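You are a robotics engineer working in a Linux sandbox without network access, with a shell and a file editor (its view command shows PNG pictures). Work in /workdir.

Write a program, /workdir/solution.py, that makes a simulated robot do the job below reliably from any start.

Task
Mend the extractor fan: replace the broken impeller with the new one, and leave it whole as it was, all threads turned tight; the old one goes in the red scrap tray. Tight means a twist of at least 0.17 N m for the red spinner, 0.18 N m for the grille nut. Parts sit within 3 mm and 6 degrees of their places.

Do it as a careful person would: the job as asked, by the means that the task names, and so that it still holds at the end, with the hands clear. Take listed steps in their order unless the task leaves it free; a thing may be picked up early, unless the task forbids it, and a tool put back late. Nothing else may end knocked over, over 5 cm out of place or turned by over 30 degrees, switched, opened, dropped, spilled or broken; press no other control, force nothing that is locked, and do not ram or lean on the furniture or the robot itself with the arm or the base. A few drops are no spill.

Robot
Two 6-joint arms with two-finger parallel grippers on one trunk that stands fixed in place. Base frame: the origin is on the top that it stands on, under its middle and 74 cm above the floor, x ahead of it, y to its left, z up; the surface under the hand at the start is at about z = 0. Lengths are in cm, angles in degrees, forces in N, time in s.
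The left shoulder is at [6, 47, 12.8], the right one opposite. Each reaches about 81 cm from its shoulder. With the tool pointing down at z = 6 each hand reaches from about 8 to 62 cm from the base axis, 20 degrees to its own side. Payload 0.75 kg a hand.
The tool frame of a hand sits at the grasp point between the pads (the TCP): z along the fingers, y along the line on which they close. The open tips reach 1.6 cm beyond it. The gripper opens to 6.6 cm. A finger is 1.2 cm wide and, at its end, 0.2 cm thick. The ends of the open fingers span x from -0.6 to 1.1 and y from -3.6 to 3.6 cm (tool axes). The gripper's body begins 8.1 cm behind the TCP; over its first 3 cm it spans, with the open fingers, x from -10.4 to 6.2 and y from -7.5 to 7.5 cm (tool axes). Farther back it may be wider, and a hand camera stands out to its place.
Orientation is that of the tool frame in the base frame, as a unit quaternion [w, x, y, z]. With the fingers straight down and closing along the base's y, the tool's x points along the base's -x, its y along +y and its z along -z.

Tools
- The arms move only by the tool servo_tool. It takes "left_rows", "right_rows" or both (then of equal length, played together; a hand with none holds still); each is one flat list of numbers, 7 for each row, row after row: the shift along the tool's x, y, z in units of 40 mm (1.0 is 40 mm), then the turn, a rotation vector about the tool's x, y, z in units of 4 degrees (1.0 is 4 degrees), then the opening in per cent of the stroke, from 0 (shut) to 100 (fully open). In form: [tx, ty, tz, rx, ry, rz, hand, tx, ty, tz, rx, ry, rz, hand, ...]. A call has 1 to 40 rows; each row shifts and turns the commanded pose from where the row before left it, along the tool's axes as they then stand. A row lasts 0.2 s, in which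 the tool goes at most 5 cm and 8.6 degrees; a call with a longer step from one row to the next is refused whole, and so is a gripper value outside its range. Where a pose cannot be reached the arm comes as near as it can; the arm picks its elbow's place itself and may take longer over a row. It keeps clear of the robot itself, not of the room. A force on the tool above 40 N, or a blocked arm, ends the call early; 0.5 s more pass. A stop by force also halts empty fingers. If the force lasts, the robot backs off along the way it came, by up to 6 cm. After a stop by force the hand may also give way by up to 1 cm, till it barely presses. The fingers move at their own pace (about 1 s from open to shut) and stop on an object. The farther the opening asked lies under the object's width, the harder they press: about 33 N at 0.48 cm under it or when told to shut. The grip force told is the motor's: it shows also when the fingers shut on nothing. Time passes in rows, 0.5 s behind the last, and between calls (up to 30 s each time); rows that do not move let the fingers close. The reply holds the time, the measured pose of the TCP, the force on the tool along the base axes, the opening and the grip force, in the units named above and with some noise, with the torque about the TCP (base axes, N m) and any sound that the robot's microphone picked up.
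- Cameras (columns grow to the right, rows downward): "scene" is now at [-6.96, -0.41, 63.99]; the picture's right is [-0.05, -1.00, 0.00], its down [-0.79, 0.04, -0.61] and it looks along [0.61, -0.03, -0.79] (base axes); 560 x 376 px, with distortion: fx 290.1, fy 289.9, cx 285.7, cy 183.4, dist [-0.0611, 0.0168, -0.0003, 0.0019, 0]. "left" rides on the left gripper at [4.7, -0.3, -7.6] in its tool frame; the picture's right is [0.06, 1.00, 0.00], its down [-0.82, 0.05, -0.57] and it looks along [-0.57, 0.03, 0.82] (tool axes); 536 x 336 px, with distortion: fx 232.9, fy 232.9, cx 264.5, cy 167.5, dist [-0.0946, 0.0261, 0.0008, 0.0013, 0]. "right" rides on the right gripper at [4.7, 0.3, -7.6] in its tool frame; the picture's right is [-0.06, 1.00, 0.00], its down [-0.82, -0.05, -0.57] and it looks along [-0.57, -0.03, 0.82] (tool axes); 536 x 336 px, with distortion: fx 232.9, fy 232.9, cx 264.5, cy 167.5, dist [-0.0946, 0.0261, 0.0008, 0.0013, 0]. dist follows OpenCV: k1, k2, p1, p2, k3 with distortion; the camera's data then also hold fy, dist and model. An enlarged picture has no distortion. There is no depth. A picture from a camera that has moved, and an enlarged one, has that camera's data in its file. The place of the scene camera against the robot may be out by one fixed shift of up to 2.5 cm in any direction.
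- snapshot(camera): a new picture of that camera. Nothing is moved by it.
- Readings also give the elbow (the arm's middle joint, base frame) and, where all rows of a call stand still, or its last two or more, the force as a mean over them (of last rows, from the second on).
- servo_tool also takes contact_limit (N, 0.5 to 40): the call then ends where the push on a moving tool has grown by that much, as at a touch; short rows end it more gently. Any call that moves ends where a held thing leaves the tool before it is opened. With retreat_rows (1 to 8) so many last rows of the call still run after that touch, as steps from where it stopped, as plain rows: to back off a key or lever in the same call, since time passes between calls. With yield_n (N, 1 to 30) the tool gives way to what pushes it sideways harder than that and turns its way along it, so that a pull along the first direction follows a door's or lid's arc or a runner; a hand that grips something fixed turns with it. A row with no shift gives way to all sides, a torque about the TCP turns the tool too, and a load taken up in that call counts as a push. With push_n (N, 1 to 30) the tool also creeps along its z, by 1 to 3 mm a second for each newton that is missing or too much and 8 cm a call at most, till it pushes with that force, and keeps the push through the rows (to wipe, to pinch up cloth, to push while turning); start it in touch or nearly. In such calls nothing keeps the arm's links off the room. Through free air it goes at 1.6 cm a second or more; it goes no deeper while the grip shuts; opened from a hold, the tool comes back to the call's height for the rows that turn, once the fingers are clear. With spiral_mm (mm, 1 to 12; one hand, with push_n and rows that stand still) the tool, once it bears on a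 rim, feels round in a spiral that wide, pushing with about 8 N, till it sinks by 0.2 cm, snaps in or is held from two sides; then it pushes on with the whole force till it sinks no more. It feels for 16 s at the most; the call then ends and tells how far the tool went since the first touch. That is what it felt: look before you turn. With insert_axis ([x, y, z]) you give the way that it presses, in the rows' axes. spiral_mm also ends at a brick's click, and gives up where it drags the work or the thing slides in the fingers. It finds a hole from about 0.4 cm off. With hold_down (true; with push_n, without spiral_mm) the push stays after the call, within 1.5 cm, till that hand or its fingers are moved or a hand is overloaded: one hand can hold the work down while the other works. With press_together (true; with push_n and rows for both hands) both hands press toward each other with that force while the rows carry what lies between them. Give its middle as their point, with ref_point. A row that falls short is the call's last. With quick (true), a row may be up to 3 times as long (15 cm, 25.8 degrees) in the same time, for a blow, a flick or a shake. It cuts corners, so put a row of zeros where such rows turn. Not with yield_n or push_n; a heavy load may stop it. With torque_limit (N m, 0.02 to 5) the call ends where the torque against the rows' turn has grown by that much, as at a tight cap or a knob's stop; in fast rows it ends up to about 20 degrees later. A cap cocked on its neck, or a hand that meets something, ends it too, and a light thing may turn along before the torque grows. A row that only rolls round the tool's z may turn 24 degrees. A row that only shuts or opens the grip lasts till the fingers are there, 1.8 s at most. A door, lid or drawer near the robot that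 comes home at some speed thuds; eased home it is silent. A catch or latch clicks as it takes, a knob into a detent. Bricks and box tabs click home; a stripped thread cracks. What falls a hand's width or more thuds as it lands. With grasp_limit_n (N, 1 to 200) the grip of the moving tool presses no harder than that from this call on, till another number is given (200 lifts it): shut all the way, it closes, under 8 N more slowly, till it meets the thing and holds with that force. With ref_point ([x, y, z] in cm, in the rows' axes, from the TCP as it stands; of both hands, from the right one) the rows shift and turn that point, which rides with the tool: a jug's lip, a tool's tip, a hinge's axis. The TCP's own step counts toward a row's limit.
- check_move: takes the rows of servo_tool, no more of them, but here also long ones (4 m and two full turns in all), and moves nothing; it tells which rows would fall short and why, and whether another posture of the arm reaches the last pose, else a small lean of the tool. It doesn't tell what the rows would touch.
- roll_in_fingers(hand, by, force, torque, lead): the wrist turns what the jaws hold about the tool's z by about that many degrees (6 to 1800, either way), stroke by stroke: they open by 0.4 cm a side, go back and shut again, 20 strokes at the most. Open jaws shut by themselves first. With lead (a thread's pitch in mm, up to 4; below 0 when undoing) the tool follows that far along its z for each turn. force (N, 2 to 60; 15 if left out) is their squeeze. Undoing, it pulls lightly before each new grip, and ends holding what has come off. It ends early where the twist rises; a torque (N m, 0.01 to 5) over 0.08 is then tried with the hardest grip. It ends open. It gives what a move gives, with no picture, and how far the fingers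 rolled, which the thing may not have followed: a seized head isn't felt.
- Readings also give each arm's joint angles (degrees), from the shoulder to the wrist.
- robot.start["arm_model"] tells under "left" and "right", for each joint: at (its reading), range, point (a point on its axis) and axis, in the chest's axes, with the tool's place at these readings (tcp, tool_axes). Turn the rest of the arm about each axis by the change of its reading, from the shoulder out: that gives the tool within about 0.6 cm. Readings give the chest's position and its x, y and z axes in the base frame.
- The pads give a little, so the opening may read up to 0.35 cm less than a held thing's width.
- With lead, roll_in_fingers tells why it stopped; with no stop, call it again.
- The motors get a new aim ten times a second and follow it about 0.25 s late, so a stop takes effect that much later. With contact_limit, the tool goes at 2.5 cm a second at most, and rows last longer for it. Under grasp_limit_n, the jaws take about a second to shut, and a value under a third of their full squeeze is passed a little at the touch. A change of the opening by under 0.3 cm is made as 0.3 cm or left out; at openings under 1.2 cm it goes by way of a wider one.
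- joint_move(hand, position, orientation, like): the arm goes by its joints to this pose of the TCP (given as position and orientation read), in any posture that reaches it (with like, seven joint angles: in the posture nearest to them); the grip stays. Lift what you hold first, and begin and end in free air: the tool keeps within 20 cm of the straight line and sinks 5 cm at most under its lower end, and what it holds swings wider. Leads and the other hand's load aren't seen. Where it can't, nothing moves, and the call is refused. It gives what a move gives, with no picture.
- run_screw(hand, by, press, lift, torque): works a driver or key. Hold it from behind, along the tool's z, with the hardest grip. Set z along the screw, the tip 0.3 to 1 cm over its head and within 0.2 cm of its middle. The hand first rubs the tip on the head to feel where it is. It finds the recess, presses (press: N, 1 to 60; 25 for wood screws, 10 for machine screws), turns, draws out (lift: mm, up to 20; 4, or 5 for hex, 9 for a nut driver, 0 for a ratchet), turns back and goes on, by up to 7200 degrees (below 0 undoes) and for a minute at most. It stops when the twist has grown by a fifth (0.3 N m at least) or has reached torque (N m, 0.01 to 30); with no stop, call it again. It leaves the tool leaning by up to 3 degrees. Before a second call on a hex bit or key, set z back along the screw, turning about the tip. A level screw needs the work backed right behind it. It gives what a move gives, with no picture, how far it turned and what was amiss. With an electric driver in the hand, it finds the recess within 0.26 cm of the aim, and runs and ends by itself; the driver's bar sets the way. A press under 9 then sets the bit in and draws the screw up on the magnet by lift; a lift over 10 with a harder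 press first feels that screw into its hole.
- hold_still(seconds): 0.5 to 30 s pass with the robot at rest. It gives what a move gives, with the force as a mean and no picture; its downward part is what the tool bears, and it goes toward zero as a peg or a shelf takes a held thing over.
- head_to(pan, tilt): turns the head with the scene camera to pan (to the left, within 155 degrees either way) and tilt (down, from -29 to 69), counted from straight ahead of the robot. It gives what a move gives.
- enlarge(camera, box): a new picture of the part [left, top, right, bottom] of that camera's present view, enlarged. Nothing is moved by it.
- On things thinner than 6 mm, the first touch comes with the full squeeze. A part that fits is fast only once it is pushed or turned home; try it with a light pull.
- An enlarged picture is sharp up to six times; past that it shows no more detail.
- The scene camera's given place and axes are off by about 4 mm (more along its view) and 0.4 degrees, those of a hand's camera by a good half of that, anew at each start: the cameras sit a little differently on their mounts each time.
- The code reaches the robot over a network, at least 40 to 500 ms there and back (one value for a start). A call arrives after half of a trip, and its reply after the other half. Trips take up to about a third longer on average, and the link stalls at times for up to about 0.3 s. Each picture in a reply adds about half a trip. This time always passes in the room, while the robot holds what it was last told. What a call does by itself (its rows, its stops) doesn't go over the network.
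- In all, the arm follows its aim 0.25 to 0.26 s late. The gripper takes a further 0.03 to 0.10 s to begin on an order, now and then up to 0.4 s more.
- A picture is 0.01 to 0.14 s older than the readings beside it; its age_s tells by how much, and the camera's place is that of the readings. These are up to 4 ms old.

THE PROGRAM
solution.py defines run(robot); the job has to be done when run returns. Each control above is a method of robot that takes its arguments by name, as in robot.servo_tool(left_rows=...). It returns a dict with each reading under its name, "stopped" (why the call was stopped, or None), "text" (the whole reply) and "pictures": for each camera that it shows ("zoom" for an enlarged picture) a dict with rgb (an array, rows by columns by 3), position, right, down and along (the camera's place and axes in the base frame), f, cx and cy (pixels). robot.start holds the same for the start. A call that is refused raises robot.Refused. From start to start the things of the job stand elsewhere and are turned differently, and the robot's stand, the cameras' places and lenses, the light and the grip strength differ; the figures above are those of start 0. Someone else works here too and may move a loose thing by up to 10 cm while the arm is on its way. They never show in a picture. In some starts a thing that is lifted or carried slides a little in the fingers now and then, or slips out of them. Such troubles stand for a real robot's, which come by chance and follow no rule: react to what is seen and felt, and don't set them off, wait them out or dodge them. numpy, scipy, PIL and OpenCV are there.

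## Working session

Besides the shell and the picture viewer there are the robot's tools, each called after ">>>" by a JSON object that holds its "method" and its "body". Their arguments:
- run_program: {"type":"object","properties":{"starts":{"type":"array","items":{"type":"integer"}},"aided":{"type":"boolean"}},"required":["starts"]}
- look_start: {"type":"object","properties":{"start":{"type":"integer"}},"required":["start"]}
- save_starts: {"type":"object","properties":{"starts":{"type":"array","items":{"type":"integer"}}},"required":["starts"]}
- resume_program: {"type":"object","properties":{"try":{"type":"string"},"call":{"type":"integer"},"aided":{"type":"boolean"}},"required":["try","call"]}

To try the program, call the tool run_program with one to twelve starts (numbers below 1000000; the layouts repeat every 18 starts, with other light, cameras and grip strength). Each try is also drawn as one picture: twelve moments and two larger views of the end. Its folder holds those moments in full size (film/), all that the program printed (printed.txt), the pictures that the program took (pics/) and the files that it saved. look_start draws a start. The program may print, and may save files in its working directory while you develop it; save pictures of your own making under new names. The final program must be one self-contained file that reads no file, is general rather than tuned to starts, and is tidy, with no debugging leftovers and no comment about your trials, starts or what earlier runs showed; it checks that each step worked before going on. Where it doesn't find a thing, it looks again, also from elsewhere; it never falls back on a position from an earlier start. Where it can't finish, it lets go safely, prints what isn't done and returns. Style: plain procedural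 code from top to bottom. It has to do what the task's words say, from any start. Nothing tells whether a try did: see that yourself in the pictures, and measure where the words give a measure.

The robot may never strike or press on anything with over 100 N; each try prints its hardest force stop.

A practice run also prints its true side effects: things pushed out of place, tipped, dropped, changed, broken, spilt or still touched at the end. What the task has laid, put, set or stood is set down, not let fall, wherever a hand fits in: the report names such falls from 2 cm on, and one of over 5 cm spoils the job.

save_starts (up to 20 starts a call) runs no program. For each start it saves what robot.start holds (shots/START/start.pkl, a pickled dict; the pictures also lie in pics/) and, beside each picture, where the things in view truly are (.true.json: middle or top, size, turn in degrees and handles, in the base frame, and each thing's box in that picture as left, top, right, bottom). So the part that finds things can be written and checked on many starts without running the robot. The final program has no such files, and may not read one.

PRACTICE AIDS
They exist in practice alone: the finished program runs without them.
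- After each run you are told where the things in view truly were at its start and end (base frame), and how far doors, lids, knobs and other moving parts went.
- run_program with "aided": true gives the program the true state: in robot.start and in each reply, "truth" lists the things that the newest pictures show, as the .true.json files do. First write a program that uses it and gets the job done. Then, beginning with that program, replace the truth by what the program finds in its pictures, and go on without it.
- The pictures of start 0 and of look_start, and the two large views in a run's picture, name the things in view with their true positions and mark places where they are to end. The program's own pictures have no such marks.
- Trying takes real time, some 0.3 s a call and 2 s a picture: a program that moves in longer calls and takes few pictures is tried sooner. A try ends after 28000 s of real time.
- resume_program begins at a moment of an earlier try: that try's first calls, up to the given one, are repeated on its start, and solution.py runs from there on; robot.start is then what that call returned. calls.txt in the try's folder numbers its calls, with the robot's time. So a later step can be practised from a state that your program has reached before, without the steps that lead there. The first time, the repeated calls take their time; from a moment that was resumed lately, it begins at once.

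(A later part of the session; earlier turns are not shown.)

```bash
cd /workdir && ls && wc -l parts/*.py dev/*.py
```

```text
cal1.py
cal2.py
cal3.py
dev
fr.py
geo.py
mk.py
mont.py
parts
pics
rd.py
runs
shots
solution.py
start0
tips.py
tips2.py
tips3.py
tmp
vis0.py
vm.py
   98 parts/a_head.py
  202 parts/b_arm.py
  154 parts/c_vision.py
  110 parts/d_calib.py
   21 dev/e1.py
   18 dev/e2.py
   63 dev/e3.py
   41 dev/harness.py
  707 total
```

```bash
cd /workdir && cat parts/a_head.py parts/b_arm.py
```

```text
"""Replaces the extractor fan's impeller.  Lengths are in cm, angles in degrees."""
from types import SimpleNamespace

import cv2
import numpy as np
from scipy.spatial.transform import Rotation

HANDS = ('left', 'right')
SIDE = {'left': 1, 'right': -1}
OTHER = {'left': 'right', 'right': 'left'}
JOINTS = [0, 1, 3, 4, 5, 6]           # the entries of a joint list that are real joints
STROKE = 6.6                          # full opening of a gripper
TIP = 1.5                             # the finger tips beyond the TCP
WRIST = 20.0                          # the wrist's middle behind the TCP
REACH = 59.3                          # shoulder to wrist, short of a stretched arm
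STICTION = np.array([0.32, 0.5, 0.45, 0.15, 0.15, 0.3])     # how far a joint rests behind its command
STIFFNESS = np.array([0.5, 1.25, 1.7, 0.7, 0.5, 0.15])      # N m per degree

S = SimpleNamespace()                 # all that is known about the robot and the work


class Trouble(Exception):
    """A step could not be done."""


# ---------------------------------------------------------------- poses

def rot(vector):
    return cv2.Rodrigues(np.radians(np.asarray(vector, float)))[0]


def rotvec(R):
    return np.degrees(Rotation.from_matrix(R).as_rotvec())


def frame(p=(0, 0, 0), R=None):
    T = np.eye(4)
    T[:3, 3] = p
    if R is not None:
        T[:3, :3] = R
    return T


def level(x, y, z, yaw):
    return frame((x, y, z), rot([0, 0, yaw]))


def twist(v):
    return frame(v[:3], rot(v[3:]))


def untwist(T):
    return np.r_[T[:3, 3], rotvec(T[:3, :3])]


def inv(T):
    return frame(-T[:3, :3].T @ T[:3, 3], T[:3, :3].T)


def apply(T, points):
    return np.asarray(points, float) @ T[:3, :3].T + T[:3, 3]


def miss(goal, T):
    """Shift and turn from T to goal, in the base axes."""
    return np.r_[goal[:3, 3] - T[:3, 3], rotvec(goal[:3, :3] @ T[:3, :3].T)]


def yaw_of(T):
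    """Heading of a level thing, or of a hand that points down."""
    return np.degrees(np.arctan2(-T[0, 1], T[1, 1]))


def tilt_of(T):
    return np.degrees(np.arccos(min(1.0, abs(T[2, 2]))))


def wrap(angle, period=360.0):
    return (angle + period / 2) % period - period / 2


def down(p, yaw):
    """The tool at p with the fingers straight down."""
    return frame(p, rot([0, 0, yaw]) @ np.diag([-1.0, 1.0, -1.0]))


def raised(T, dz):
    return frame((0, 0, dz)) @ T


def unit(v):
    return np.asarray(v, float) / np.linalg.norm(v)


def jacobian(function, size, step=0.01):
    base = function(np.zeros(size))
    return np.stack([(function(e * step) - base) / step for e in np.eye(size)], -1)


# ---------------------------------------------------------------- the arms

def forward(hand, q):
    """Tool pose and Jacobian at these joint angles."""
    arm = S.arm[hand]
    T, axes, points = np.eye(4), [], []
    for axis, point, angle in zip(arm.axes, arm.points, q - arm.zero):
        axes.append(T[:3, :3] @ axis)
        points.append(apply(T, point))
        R = rot(axis * angle)
        T = T @ frame(point - R @ point, R)
    T = T @ arm.tool
    return T, np.vstack([np.radians(np.cross(axes, T[:3, 3] - points)).T, np.transpose(axes)])


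def inverse(hand, goal, q):
    """Joint angles near q that put the tool at goal, or None."""
    for _ in range(40):
        T, J = forward(hand, q)
        error = miss(goal, T)
        if np.abs(error).max() < 1e-3:
            return q
        step = np.linalg.solve(J.T @ J + 1e-6 * np.eye(6), J.T @ error)
        q = q + step / max(1.0, np.abs(step).max() / 15)
    return None


def stretch(hand, T):
    return np.linalg.norm(T[:3, 3] - WRIST * T[:3, 2] - S.arm[hand].points[1])


def posture(hand, goal):
    """True joint angles for a true tool pose, or None if the arm can't take it."""
    arm = S.arm[hand]
    if stretch(hand, goal) > REACH:
        return None
    towards = goal[:3, 3] - WRIST * goal[:3, 2] - arm.points[1]
    q = np.array([-SIDE[hand] * np.degrees(np.arctan2(towards[1], towards[0])), 10, 90, 0, 80, 0.0])
    T = forward(hand, q)[0]
    q[5] = np.sign(forward(hand, q)[1][3:, 5] @ T[:3, 2]) * rotvec(T[:3, :3].T @ goal[:3, :3])[2]
    q = inverse(hand, goal, q)
    if q is None:
        return None
    q[5] = wrap(q[5] - offsets(hand)[5]) + offsets(hand)[5]
    read = q - offsets(hand)
    return q if np.all(read > arm.limits[:, 0] + 3) and np.all(read < arm.limits[:, 1] - 3) else None


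def offsets(hand):
    """True minus read joint angles, as calibrated."""
    return S.x[SLOT[hand]][:6]


def tool(hand):
    """Where the tool truly is."""
    return forward(hand, S.arm[hand].q + offsets(hand))[0]


def gap(hand):
    return S.now[hand + '_finger_gap']


def note(reply):
    """Takes in a reply's readings; the pose refines the coarsely rounded joint angles."""
    S.now = reply
    for hand in HANDS:
        w, x, y, z = reply[hand + '_orientation']
        read = frame(reply[hand + '_position'], Rotation.from_quat([x, y, z, w]).as_matrix())
        q = np.array(reply[hand + '_joint angles'])[JOINTS]
        T, J = forward(hand, q)
        weight = 1 / np.array([0.012] * 3 + [0.06] * 3)
        A = np.vstack([J * weight[:, None], np.eye(6) / 0.035])
        S.arm[hand].q = q + np.linalg.lstsq(A, np.r_[miss(read, T) * weight, np.zeros(6)], rcond=None)[0]
    return reply


def anchor(hand):
    """After a stop the command lies where the arm is."""
    arm = S.arm[hand]
    arm.command, arm.aim = arm.q.copy(), arm.q.copy()
    arm.ahead, arm.behind = STICTION.copy(), -STICTION


def setup_arms(start):
    S.arm = {}
    chest = np.array(start['chest position'])
    for hand in HANDS:
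        model = start['arm_model'][hand]
        T = frame(model['tcp'] + chest, Rotation.from_matrix(np.transpose(model['tool_axes'])).as_matrix())
        axes, points = [unit(model['axis'][j]) for j in JOINTS], np.array(model['point'])[JOINTS] + chest
        axes[5], points[5] = T[:3, 2] * np.sign(axes[5] @ T[:3, 2]), T[:3, 3]      # the last joint rolls the tool
        S.arm[hand] = SimpleNamespace(axes=axes, points=points, zero=np.array(model['at'])[JOINTS], tool=T,
                                      limits=np.array(model['range'])[JOINTS], opening=STROKE, held=None)
    note(start)
    for hand in HANDS:
        anchor(hand)


def play(hand, commands, opening=None, **options):
    """Sends joint commands as rows.  False if the call was cut short."""
    arm = S.arm[hand]
    if opening is not None:
        arm.opening = float(np.clip(opening, 0, STROKE))
    steps, q = [], arm.command
    for goal in commands:
        step = untwist(inv(forward(hand, q)[0]) @ forward(hand, goal)[0])
        rolling = np.abs((goal - q)[:5]).max() < 1e-9
        parts = int(max(np.linalg.norm(step[:3]) / 4.5, np.linalg.norm(step[3:]) / (23 if rolling else 8))) + 1
        steps += [q + (goal - q) * (k + 1) / parts for k in range(parts)]
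        q = goal
    for first in range(0, len(steps), 40):
        rows, T = [], forward(hand, arm.command)[0]
        for q in steps[first:first + 40]:
            following = forward(hand, q)[0]
            rows += [round(float(v), 6) for v in untwist(inv(T) @ following) / 4] + [100 * arm.opening / STROKE]
            T = following
        reply = note(S.robot.servo_tool(**{hand + '_rows': rows}, **options))
        arm.command = q.copy()
        if reply['stopped'] or 'out of reach' in reply['text']:
            anchor(hand)
            return False
    return True


def follow(hand, path, opening=None, **options):
    """Runs through read joint angles, leading each joint by the lag that its friction causes."""
    arm = S.arm[hand]
    before, last, way, commands = arm.q, arm.q, np.zeros(6), []
    for q in path:
        moving = np.abs(q - last) > 0.03
        way, last = np.where(moving, np.sign(q - last), way), np.where(moving, q, last)
        commands.append(q + np.where(way > 0, arm.ahead, np.where(way < 0, arm.behind, (arm.ahead + arm.behind) / 2)))
    if not play(hand, commands + commands[-1:], opening, **options):
        return False
    arm.aim = path[-1]
    lag = arm.command - arm.q
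    wanted = np.where(way > 0, arm.ahead, arm.behind)
    change = np.clip(lag - wanted, -0.4, 0.4) * np.abs(way)
    far = np.abs(path[-1] - before) > 3
    arm.ahead = arm.ahead + change * np.where(way > 0, 0.85, 0.5 * far)
    arm.behind = arm.behind + change * np.where(way < 0, 0.85, 0.5 * far)
    middle = (arm.ahead + arm.behind) / 2
    half = np.clip((arm.ahead - arm.behind) / 2, 0.4 * STICTION, 2.0 * STICTION)
    arm.ahead, arm.behind = middle + half, middle - half
    return True


def line(hand, goal, start=None, step=2.5):
    """Read joint angles along a straight line to a true pose."""
    first = S.arm[hand].q + offsets(hand) if start is None else start + offsets(hand)
    last = posture(hand, goal)
    if last is None:
        raise Trouble('the %s hand cannot reach %s' % (hand, np.round(goal[:3, 3])))
    p = forward(hand, first)[0][:3, 3]
    count = int(max(np.linalg.norm(goal[:3, 3] - p) / step, np.abs(last - first).max() / 7)) + 1
    path = []
    for share in (np.arange(count) + 1) / count:
        q = first + (last - first) * share
        on_line = inverse(hand, frame(p + (goal[:3, 3] - p) * share, forward(hand, q)[0][:3, :3]), q)
        path.append((q if on_line is None else on_line) - offsets(hand))
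    return path


def move(hand, *goals, opening=None, step=2.5):
    path = []
    for goal in goals:
        path += line(hand, goal, path[-1] if path else None, step)
    if not follow(hand, path, opening):
        raise Trouble('the %s arm was stopped: %s' % (hand, S.now['stopped'] or 'out of reach'))


def settle(hand, goal, within=0.05, height=0.12, tries=8):
    """Trims the pose in free air; the smallest errors are left to the wrist, which sticks least."""
    arm = S.arm[hand]
    weight = 1 / np.array([within, within, height, 0.5, 0.5, 0.35])
    for _ in range(tries):
        T, J = forward(hand, arm.q + offsets(hand))
        error = miss(goal, T)
        if np.abs(error * weight).max() < 1 and np.linalg.norm(error[:2]) < within:
            return True
        used = (np.abs(np.linalg.solve(J, error)) > [0.09, 0.12, 0.15, 0, 0, 0.1])
        step = np.zeros(6)
        step[used] = np.linalg.lstsq(J[:, used] * weight[:, None], error * weight, rcond=None)[0]
        follow(hand, [arm.q + step])
    return False


def stay(hand, opening=None, rows=2, **options):
    """Stands at the last aim, with the command in the middle of the friction band; sets the opening."""
    arm = S.arm[hand]
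    play(hand, [arm.aim + (arm.ahead + arm.behind) / 2] * rows, opening, **options)


def roll(hand, by, opening=None, rate=22.0, **options):
    """Turns the wrist alone, clockwise as seen from above."""
    arm = S.arm[hand]
    turn = np.r_[np.zeros(5), -SIDE[hand] * by]
    count = int(abs(by) / rate) + 1
    arm.aim = arm.aim + turn
    return play(hand, [arm.command + turn * (k + 1) / count for k in range(count)], opening, **options)
```

```bash
cd /workdir && cat parts/c_vision.py parts/d_calib.py
```

```text
# ---------------------------------------------------------------- pictures and edge models

SLOT = {'left': slice(0, 12), 'right': slice(12, 24), 'scene': slice(24, 30), 'fan': slice(30, 33)}


def camera_pose(view, x):
    """The true pose of a picture's camera for the calibration x."""
    own = x[SLOT[view.camera]]
    if view.camera == 'scene':
        return frame(own[:3]) @ view.read @ frame(R=rot(own[3:]))
    return forward(view.camera, view.q + own[:6])[0] @ twist(own[6:]) @ view.mount


def make_view(camera, picture):
    axes = np.transpose([picture['right'], picture['down'], picture['along']])
    view = SimpleNamespace(camera=camera, rgb=picture['rgb'], dist=picture.get('dist'),
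                           read=frame(picture['position'], Rotation.from_matrix(axes).as_matrix()),
                           focal=np.array([picture['f'], picture.get('fy', picture['f'])]),
                           centre=np.array([picture['cx'], picture['cy']]))
    view.grey = cv2.GaussianBlur(view.rgb.astype(np.float32).mean(2), (0, 0), 0.6)
    view.hidden = np.zeros(view.grey.shape, bool)
    if camera != 'scene':
        view.q, view.gap = S.arm[camera].q.copy(), gap(camera)
        view.mount = inv(forward(camera, view.q)[0]) @ view.read
        hide(view, inv(twist(S.x[SLOT[camera]][6:]) @ view.mount), finger_hulls(view.gap))
    view.pose = camera_pose(view, S.x)
    return view


def look(camera):
    if camera != 'scene':
        stay(camera, rows=1)
    return make_view(camera, S.robot.snapshot(camera=camera)['pictures'][camera])


def pixels(view, points):
    """Camera-frame points to pixels."""
    z = np.maximum(points[..., 2], 0.5)
    x, y = points[..., 0] / z, points[..., 1] / z
    if view.dist is not None:
        k1, k2, p1, p2, _ = view.dist
        r2 = np.minimum(x * x + y * y, 2.5)
        s = 1 + k1 * r2 + k2 * r2 * r2
        x, y = x * s + 2 * p1 * x * y + p2 * (r2 + 2 * x * x), y * s + p1 * (r2 + 2 * y * y) + 2 * p2 * x * y
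    return np.stack([x, y], -1) * view.focal + view.centre


def project(view, points):
    return pixels(view, apply(inv(view.pose), points))


def sample(image, uv, how=cv2.INTER_LINEAR):
    uv = np.asarray(uv, np.float32)
    return cv2.remap(image, uv[..., 0], uv[..., 1], how, borderMode=cv2.BORDER_REPLICATE)


def finger_hulls(opening):
    """Generous outlines of the two fingers in the tool frame."""
    y = opening / 2
    return [np.array([[-0.35, y - 0.1, 1.7], [0.9, y - 0.1, 1.7], [0.9, y + 0.4, 1.7], [-0.35, y + 0.4, 1.7],
                      [-1.4, y - 0.1, -4], [1.7, y - 0.1, -4], [2.1, y + 3.4, -4], [-1.4, y + 3.4, -4],
                      [0.9, y + 4.5, -3.3], [-1.8, y - 0.1, -7], [-1.8, y + 4.5, -7]]) * [1, side, 1]
            for side in (1, -1)]


def hide(view, M, hulls, margin=2):
    """Marks what these convex bodies cover; M takes them to the camera frame."""
    covered = np.zeros(view.grey.shape, np.uint8)
    for hull in hulls:
        cv2.fillConvexPoly(covered, cv2.convexHull(np.round(pixels(view, apply(M, hull))).astype(np.int32)), 1)
    view.hidden = view.hidden | (cv2.dilate(covered, np.ones((2 * margin + 1,) * 2, np.uint8)) > 0)


def visible(view, uv):
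    rows, columns = view.hidden.shape
    at = np.clip(np.round(uv).astype(int), 0, [columns - 1, rows - 1])
    return np.all((uv > 3) & (uv < [columns - 4, rows - 4]), -1) & ~view.hidden[at[..., 1], at[..., 0]]


def straight(a, b, dark, step=0.25):
    """Edge samples: place, direction, and the side that is darker."""
    a, b = np.array(a, float), np.array(b, float)
    count = max(1, int(np.linalg.norm(b - a) / step))
    places = a + np.outer((np.arange(count) + 0.5) / count, b - a)
    return np.hstack([places, np.tile(np.r_[unit(b - a), dark], (count, 1))])


def edge_pixels(view, M, edges):
    uv = pixels(view, apply(M, edges[:, :3]))
    along = pixels(view, apply(M, edges[:, :3] + 0.02 * edges[:, 3:6])) - uv
    along /= np.linalg.norm(along, axis=1, keepdims=True) + 1e-9
    across = along[:, ::-1] * [-1, 1]
    dark = pixels(view, apply(M, edges[:, :3] + 0.02 * edges[:, 6:9])) - uv
    return uv, along, across * np.where((across * dark).sum(1) < 0, -1, 1)[:, None]


def find_edges(image, uv, along, across, span):
    """Offset and strength of the best bright-to-dark step near each sample."""
    offset = np.arange(-span - 1, span + 1.01, 0.5)
    track = uv[:, None] + offset[:, None] * across[:, None]
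    profile = sum(sample(image, track + k * along[:, None], cv2.INTER_CUBIC) for k in (-1, 0, 1)) / 3
    fall, offset = profile[:, :-2] - profile[:, 2:], offset[1:-1]
    peak = (fall[:, 1:-1] >= fall[:, :-2]) & (fall[:, 1:-1] >= fall[:, 2:])
    rated = (fall * np.exp(-0.5 * (offset / span) ** 2))[:, 1:-1]
    i, j = np.arange(len(uv)), np.argmax(np.where(peak, rated, -1e9), 1) + 1
    a, b, c = fall[i, j - 1], fall[i, j], fall[i, j + 1]
    return offset[j] + 0.25 * np.clip((a - c) / np.minimum(a - 2 * b + c, -1e-6), -1, 1), b * peak[i, j - 1]


def refine(view, M, model, spread, spans=(6, 4, 3, 2, 2), image=None, least=5.0):
    """Fits a model's edges to the picture.  M is its pose in the camera frame, trusted to within spread."""
    image = view.grey if image is None else image
    prior, first = np.diag(1 / np.square(spread)), M
    for span in spans:
        edges = model(inv(M)[:3, 3])
        uv, along, across = edge_pixels(view, M, edges)
        seen = visible(view, uv)
        if seen.sum() < 12:
            return SimpleNamespace(M=first, share=0.0, count=0)
        edges, uv, along, across = edges[seen], uv[seen], along[seen], across[seen]
        offset, strength = find_edges(image, uv, along, across, span)
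        found = strength > least
        J = jacobian(lambda v: (pixels(view, apply(M @ twist(v), edges[:, :3])) * across).sum(1), 6)
        drift, weight = untwist(inv(M) @ first), found * 1.0
        for _ in range(5):
            information = J.T @ (J * weight[:, None])
            step = np.linalg.solve(information + prior, J.T @ (weight * offset) + prior @ drift)
            weight = found / (1 + ((offset - J @ step) / (span / 5)) ** 2)
        M = M @ twist(step)
    good = found & (np.abs(offset - J @ step) < 0.8)
    return SimpleNamespace(M=M, share=good.mean(), count=int(good.sum()), information=information, uv=uv, good=good)


def search(view, M, model, spread, middle, span, turns=(0,), scales=(1,), image=None, least=5.0, keep=10):
    """As refine, from a pose that may be span pixels off."""
    blurred = cv2.GaussianBlur(view.grey if image is None else image, (0, 0), 2)
    slope = np.dstack([cv2.Sobel(blurred, -1, 1, 0), cv2.Sobel(blurred, -1, 0, 1)]) / 8
    slope *= (~view.hidden / (np.linalg.norm(slope, axis=2) + 0.6 * least))[..., None]
    slope[[0, -1]] = slope[:, [0, -1]] = 0
    shifts = np.mgrid[-span:span + 1:3, -span:span + 1:3].reshape(2, -1).T
    guesses = []
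    for turn in turns:
        for scale in scales:
            guess = frame(apply(M, middle) * (scale - 1)) @ M @ level(0, 0, 0, turn)
            uv, _, across = edge_pixels(view, guess, model(inv(guess)[:3, 3]))
            votes = -(sample(slope.astype(np.float32), uv + shifts[:, None]) * across).sum((1, 2))
            for k in np.argsort(-votes)[:2]:
                shift = shifts[k] * apply(guess, middle)[2] / view.focal
                guesses.append((votes[k], frame(np.r_[shift, 0]) @ guess))
    guesses.sort(key=lambda guess: -guess[0])
    fits = [refine(view, guess, model, spread, (8, 6, 4, 3, 2, 2), image, least) for _, guess in guesses[:keep]]
    return max(fits, key=lambda fit: fit.share ** 2 * fit.count ** 0.5)


# ---------------------------------------------------------------- the fan as the reference for both arms

def outline_edges(eye, top):
    """The square's silhouette: its upper edge, or its lower one where the side shows."""
    edges = []
    for side in (1, -1):
        z = top if side * eye[0] < 7.5 else 6.8
        edges.append(straight([7.5 * side, -7.3, z], [7.5 * side, 7.3, z], [side, 0, 0]))
        z = top if side * eye[1] < 7.5 else 6.8
        edges += [straight([a, 7.5 * side, z], [b, 7.5 * side, z], [0, side, 0]) for a, b in ((-7.3, -2.5), (2.5, 7.3))]
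    return edges


def grille_edges(eye):
    edges = outline_edges(eye, 9.6)
    for x in 0.9356 * np.arange(-6, 7):
        away = 1 if eye[0] < x else -1
        edges += [straight([x - 0.155 * away, 2 * side, 9.59], [x - 0.155 * away, 5 * side, 9.59], [away, 0, 0], 0.5)
                  for side in (1, -1)]
    return np.vstack(edges)


def finger_edges(opening):
    edges = []
    for side in (1, -1):
        y = side * opening / 2
        edges += [straight([0, y, TIP], [0.6, y, TIP], [0, side, 0], 0.05),
                  straight([-0.229, y, 1.2], [-0.513, y, -0.5], [1, 0, 0], 0.1),
                  straight([0.846, y + 0.294 * side, 1.3], [1.108, y + 0.954 * side, -0.1], [-1, 0, 0], 0.1)]
    return np.vstack(edges)


def fan(x=None):
    """The fan's pose: its origin lies on the table under its middle, its studs along y."""
    px, py, yaw = (S.x if x is None else x)[SLOT['fan']]
    return level(px, py, 0, yaw)


def setup_calibration():
    """Joint offsets and camera mount of each arm, the scene camera's shift and turn, the fan's place."""
    arm = [2.0, 1.0, 1.0, 3.0, 3.0, 3.0, 0.3, 0.3, 0.4, 0.25, 0.25, 0.25]
    S.x = np.zeros(33)
    S.P = np.diag(np.square(arm + arm + [1.3, 1.3, 1.3, 0.4, 0.4, 0.4] + [50, 50, 90]))


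def absorb(residual, noise):
    """Iterated Kalman update; residual(x) is zero for a calibration that explains a measurement."""
    x = S.x
    for _ in range(3):
        H = jacobian(lambda v: residual(x + v), len(x))
        gain = S.P @ H.T @ np.linalg.inv(H @ S.P @ H.T + noise)
        x = S.x - gain @ (residual(x) + H @ (S.x - x))
    S.x, S.P = x, S.P - gain @ H @ S.P
    S.P = (S.P + S.P.T) / 2


def absorb_fan(view, fit):
    noise = np.linalg.inv(fit.information * 2 + 1e-3 * np.eye(6))
    lever = jacobian(lambda v: untwist(inv(fit.M) @ twist(v) @ fit.M), 6)
    noise += lever @ np.diag(np.square([0.04] * 3 + [0.08] * 3)) @ lever.T
    absorb(lambda x: untwist(inv(fit.M) @ inv(camera_pose(view, x)) @ fan(x)), noise)
    view.pose = camera_pose(view, S.x)


def loosen_fan(shift=1.0, turn=8.0):
    """The fan stands loose: after a touch its place has to be measured anew."""
    S.P[SLOT['fan'], SLOT['fan']] += np.diag(np.square([shift, shift, turn]))


def absorb_fingers(hand, views):
    """The open fingers, seen against changing backgrounds, tell how the camera sits on the hand."""
    view = SimpleNamespace(**vars(views[-1]))
    view.grey = np.percentile([v.grey for v in views], 75, axis=0).astype(np.float32)
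    view.hidden = np.zeros_like(view.hidden)
    mount = twist(np.mean([untwist(inv(view.mount) @ v.mount) for v in views], 0))
    mount = view.mount @ mount
    guess = inv(twist(S.x[SLOT[hand]][6:]) @ mount)
    fit = refine(view, guess, lambda eye: finger_edges(view.gap), [1, 1, 1, 0.01, 0.01, 0.01], (12, 9, 6, 4, 3, 2, 2))
    if fit.share < 0.7:
        return False
    tips = [0.3, 0, TIP]
    absorb(lambda x: apply(inv(twist(x[SLOT[hand]][6:]) @ mount), tips) - apply(fit.M, tips), 0.03 ** 2 * np.eye(3))
    return True


def viewpoint(hand, target, yaw, distance, lean=0.0, aside=0.0):
    """A tool pose from which the hand's camera sees target above the finger tips; None if out of reach."""
    R = rot([0, 0, yaw]) @ rot([0, lean, 0]) @ down((0, 0, 0), 0)[:3, :3]
    T = frame(target - R @ (np.array([4.7, aside, -7.6]) + distance * np.array([-0.31, 0, 0.95])), R)
    return T if posture(hand, T) is not None else None


def calibrate(hand):
    """Looks at the closed fan from several sides."""
    views = []
    for yaw, distance, lean, aside in ((0, 22, 0, 0), (0, 17, -8, 3), (-70, 20, 5, -2), (-35, 17, 12, 0),
                                       (35, 21, -5, 2), (70, 17, 0, -2)):
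        T = viewpoint(hand, apply(fan(), [0, 0, 9.6]), yaw * SIDE[hand], distance, lean, aside)
        if T is None:
            continue
        move(hand, T, opening=STROKE)
        view = look(hand)
        fit = search(view, inv(view.pose) @ fan(), grille_edges, [3, 3, 3, 10, 10, 10], [0, 0, 9.6],
                     21 if views else 51, (-6, -3, 0, 3, 6), (0.92, 0.96, 1, 1.04, 1.08))
        print('cal', hand, yaw, fit.share, fit.count, untwist(inv(fan()) @ view.pose @ fit.M @ frame((0, 0, 9.6))))
        if fit.share > 0.8:
            absorb_fan(view, fit)
            views.append(view)
    print(absorb_fingers(hand, views), S.x[SLOT[hand]], S.x[SLOT['fan']])
```

```bash
cd /workdir && cat dev/harness.py dev/e3.py mk.py rd.py vm.py mont.py geo.py
```

```text
# ================= dev harness
import pickle, os, zlib, time as _time, traceback
np.set_printoptions(suppress=True, linewidth=200, precision=2)
class Rec:
    def __init__(s, robot): s.r = robot; s.start = robot.start; s.Refused = robot.Refused; s.n = 0; s.log = open('calls.pkl', 'wb'); s.txt = open('mycalls.txt', 'w'); s.truth = robot.start.get('truth')
    def __getattr__(s, name):
        def f(**k):
            r = getattr(s.r, name)(**k); s.n += 1
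            if r.get('truth'): s.truth = r['truth']
            pickle.dump((s.n, name, k, {a: b for a, b in r.items() if a != 'pictures'}), s.log); s.log.flush()
            extra = [l for l in r['text'].split('\n') if l and not l.startswith(('left_', 'right_', 'chest', 'head', 'clock', 'left joints', 'right joints', 'taken'))]
            print(s.n, name, r.get('clock'), {a: (len(b) // 7 if 'rows' in a else b) for a, b in k.items()}, r['stopped'], extra, file=s.txt, flush=True)
            s.extra = extra
            return r
        return f
def checkpoint(name):
    d = {k: v for k, v in vars(S).items() if k != 'robot'}
    pickle.dump(d, open('ck_%s.pkl' % name, 'wb')); print('CK', name, S.robot.n, 't', S.now['clock'])
def restore(path):
    vars(S).update(pickle.load(open(path, 'rb')))
_mv = make_view
def make_view(camera, picture):
    v = _mv(camera, picture)
    if hasattr(S, 'robot') and isinstance(S.robot, Rec):
        v.n = S.robot.n
        os.makedirs('views', exist_ok=True)
        d = {k: a for k, a in vars(v).items() if k not in ('grey',)}
        d['x'] = S.x.copy(); d['truth'] = S.robot.truth
        open('views/%04d_%s.pkz' % (v.n, camera), 'wb').write(zlib.compress(pickle.dumps(d), 1))
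    return v
def truth(name, near=None):
    c = [o for o in S.robot.truth if name in o['name'] and 'centre' in o]
    if near is not None: c.sort(key=lambda o: np.linalg.norm(np.array(o['centre'][:2]) - near[:2]))
    return c[0] if c else None
def tell(*names):
    for o in S.robot.truth:
        if 'centre' in o and any(n in o['name'] for n in names): print('   T', o['name'], o['centre'], o['yaw'], o['tilt'], end=';')
    print()
def fm(h): return np.array(S.now[h + '_wrist_force']), np.array(S.now[h + '_moment'])
def zoom(cam, P, half):
    v = S.last[cam]
    u = project(v, P); b = [int(u[0] - half * 1.5), int(u[1] - half), int(u[0] + half * 1.5), int(u[1] + half)]
    H, W = v.grey.shape
    b = [max(0, b[0]), max(0, b[1]), min(W, b[2]), min(H, b[3])]
    return make_view(cam, S.robot.enlarge(camera=cam, box=b)['pictures']['zoom'])
def L(cam):
    if not hasattr(S, 'last'): S.last = {}
    S.last[cam] = look(cam); return S.last[cam]
def seefan(h):
    loosen_fan()
    v = L(h); fit = search(v, inv(v.pose) @ fan(), grille_edges, [3, 3, 3, 10, 10, 10], [0, 0, 9.6], 30, (-16, -12, -8, -4, 0, 4, 8, 12, 16))
    absorb_fan(v, fit); print('fan', fit.share, S.x[30:33]); tell('housing')
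def park(h, p, yaw=0):
    T = tool(h); hi = 16
    move(h, down([T[0, 3], T[1, 3], hi], yaw_of(T)), down([p[0], p[1], hi], yaw), down(np.add(p, [0, 0, 1.5]), yaw)); L(h)
    settle(h, down(np.add(p, [0, 0, 1.0]), yaw), 0.1)
    move(h, down(p, yaw), step=0.3); print('parked', miss(down(p, yaw), tool(h)))
    stay(h, gap(h) + 1.5, 4)
    move(h, down(np.add(p, [0, 0, 4]), yaw)); L(h)
    move(h, down([p[0], p[1], hi], yaw))
def unscrew(h, P, strokes, way=1):
    arm = S.arm[h]
    for k in range(strokes):
        roll(h, way * 150 + SIDE[h] * arm.command[5], 3.6)
        settle(h, down(P, yaw_of(tool(h))), 0.08, 0.15, 4)
        stay(h, 0, 4)
        roll(h, -300 * way)
        print(k, gap(h), miss(down(P, yaw_of(tool(h))), tool(h)), fm(h)[1][2], end=' ')
        S.robot.snapshot(camera=h); n = truth('nut', P); f = truth('housing'); print(n['centre'], n['yaw'], n['tilt'], f['centre'], f['yaw'], f['tilt'])
        if k < strokes - 1: stay(h, 3.6, 3)
def run(robot):
    S.robot = robot = Rec(robot)
    setup_calibration(); setup_arms(robot.start)
    f = truth('housing')
    S.x[30:33] = f['centre'][:2] + [f['yaw'] + 90]
    move('right', down((22, -25, 18), 90), opening=3.0)
    L('scene'); zoom('scene', [22, -25, 27], 70)
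    move('right', down((25, -32, 25), 0))
    calibrate('left')
    h = 'left'
    for side in (1, -1):
        nut = apply(fan(), [0, 6.4 * side, 9.6 + TIP + 0.3])
        move(h, down(nut + [0, 0, 4], 0), opening=4.2)
        seefan(h); nut = apply(fan(), [0, 6.4 * side, 9.6 + TIP + 0.3])
        settle(h, down(nut + [0, 0, 3], 0))
        move(h, down(nut, 0), step=0.5)
        unscrew(h, nut, 9)
        move(h, raised(tool(h), 1.5), step=0.5); L(h); tell('nut', 'housing')
        park(h, [16, 30 + 3 * side, 0.7 + TIP + 0.3 - 0.6 + 0.35], 0); tell('nut')
        checkpoint('nut%d' % side)
    move(h, down(apply(fan(), [-3, 0, 17]), yaw_of(fan())), opening=3.5); seefan(h)
    G = down(apply(fan(), [0, 0, 9.6 + TIP + 0.3]), yaw_of(fan()))
    move(h, raised(G, 3)); settle(h, raised(G, 2.5)); L(h); move(h, G, step=0.5); settle(h, G); stay(h, 0, 5); print(gap(h)); L(h)
    checkpoint('grille')
    for dz in (1, 2, 3, 5):
        move(h, raised(G, dz), step=0.4); L(h); print(miss(raised(G, dz), tool(h))); tell('grille', 'housing', 'filter')
    park(h, [2, 22, G[2, 3] - 7.2], 0); tell('grille')
    move(h, down(apply(fan(), [-5, 0, 17]), 0)); L(h)
    move(h, down(apply(fan(), [0, 0, 14]), 60)); L(h)
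    L('scene'); print([o for o in robot.truth if 'filter' in o['name'] or 'spinner' in o['name'] or 'broken' in o['name']])
    move(h, down([25, 25, 20], 0)); L('scene'); zoom('scene', apply(fan(), [0, 0, 7]), 40)
    checkpoint('open')
import sys,glob
src=''.join(open(f).read() for f in sorted(glob.glob('parts/*.py')))
if len(sys.argv)>1:
    src+=open('dev/harness.py').read()+''.join('\n'+open(f).read() for f in sys.argv[1:])
open('solution.py','w').write(src)
compile(src,'solution.py','exec')
import pickle,zlib,glob,numpy as np,cv2
from types import SimpleNamespace
def calls(run):
    f=open(f'runs/{run}/calls.pkl','rb'); out=[]
    while True:
        try: out.append(pickle.load(f))
        except EOFError: return out
def view(path):
    v=SimpleNamespace(**pickle.loads(zlib.decompress(open(path,'rb').read())))
    v.grey=cv2.GaussianBlur(v.rgb.astype(np.float32).mean(2),(0,0),0.6); return v
# vm.py run cols scale n1 n2 ... | a-b : montage of saved views
import sys,glob
from rd import *
from PIL import Image, ImageDraw
run=sys.argv[1]; cols=int(sys.argv[2]); sc=float(sys.argv[3])
fs=sorted(glob.glob(f'runs/{run}/views/*.pkz')); sel=[]
for a in sys.argv[4:]:
    lo,hi=(a.split('-')*2)[:2]
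    sel+=[f for f in fs if int(lo)<=int(f.split('/')[-1][:4])<=int(hi)]
w,h=int(560*sc),int(376*sc)
if all('scene' not in f for f in sel): w,h=int(536*sc),int(336*sc)
W=Image.new('RGB',(w*cols,h*((len(sel)+cols-1)//cols)))
for k,f in enumerate(sel):
    im=Image.fromarray(view(f).rgb); im=im.resize((int(im.width*sc),int(im.height*sc)),Image.LANCZOS)
    d=ImageDraw.Draw(im); d.rectangle([0,0,70,11],fill='black'); d.text((2,0),f.split('/')[-1][:-4],fill='yellow')
    W.paste(im,((k%cols)*w,(k//cols)*h))
W.save('tmp/a.png')
import sys, glob
from PIL import Image, ImageDraw
def mont(fs, out, cols=3, scale=1.0):
    ims=[Image.open(f).convert('RGB') for f in fs]
    w=int(max(i.width for i in ims)*scale); h=int(max(i.height for i in ims)*scale)
    W=Image.new('RGB',(w*cols,h*((len(ims)+cols-1)//cols)))
    for k,(im,f) in enumerate(zip(ims,fs)):
        im=im.resize((int(im.width*scale),int(im.height*scale)),Image.LANCZOS)
        d=ImageDraw.Draw(im); d.rectangle([0,0,90,11],fill='black'); d.text((2,0),f.split('/')[-1][:-4],fill='yellow')
        W.paste(im,((k%cols)*w,(k//cols)*h))
    W.save(out)
if __name__=='__main__':
    out=sys.argv[1]; cols=int(sys.argv[2]); scale=float(sys.argv[3])
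    mont(sys.argv[4:],out,cols,scale)
import numpy as np, cv2, json
from PIL import Image
def loadcam(path):
    j=json.load(open(path[:-4]+'.json')); j['rgb']=np.array(Image.open(path).convert('RGB')); return j
def proj(cam,P):
    R=np.array([cam['right'],cam['down'],cam['along']]); q=(np.asarray(P)-np.array(cam['position']))@R.T
    x,y=q[...,0]/q[...,2],q[...,1]/q[...,2]
    if cam.get('dist') is not None:
        k1,k2,p1,p2,k3=cam['dist']; r2=x*x+y*y; s=1+k1*r2+k2*r2*r2
        x,y=x*s+2*p1*x*y+p2*(r2+2*x*x),y*s+p1*(r2+2*y*y)+2*p2*x*y
    return np.stack([cam['f']*x+cam['cx'],cam.get('fy',cam['f'])*y+cam['cy']],-1)
def rect(cam,c,yaw,z,half,res):
    u=np.arange(-half,half,res)+res/2
    X,Y=np.meshgrid(-u,-u,indexing='ij'); a=np.radians(yaw)
    P=np.stack([c[0]+np.cos(a)*X-np.sin(a)*Y,c[1]+np.sin(a)*X+np.cos(a)*Y,np.full_like(X,z)],-1)
    uv=proj(cam,P).astype(np.float32)
    return cv2.remap(cam['rgb'],uv[...,0],uv[...,1],cv2.INTER_CUBIC)
```

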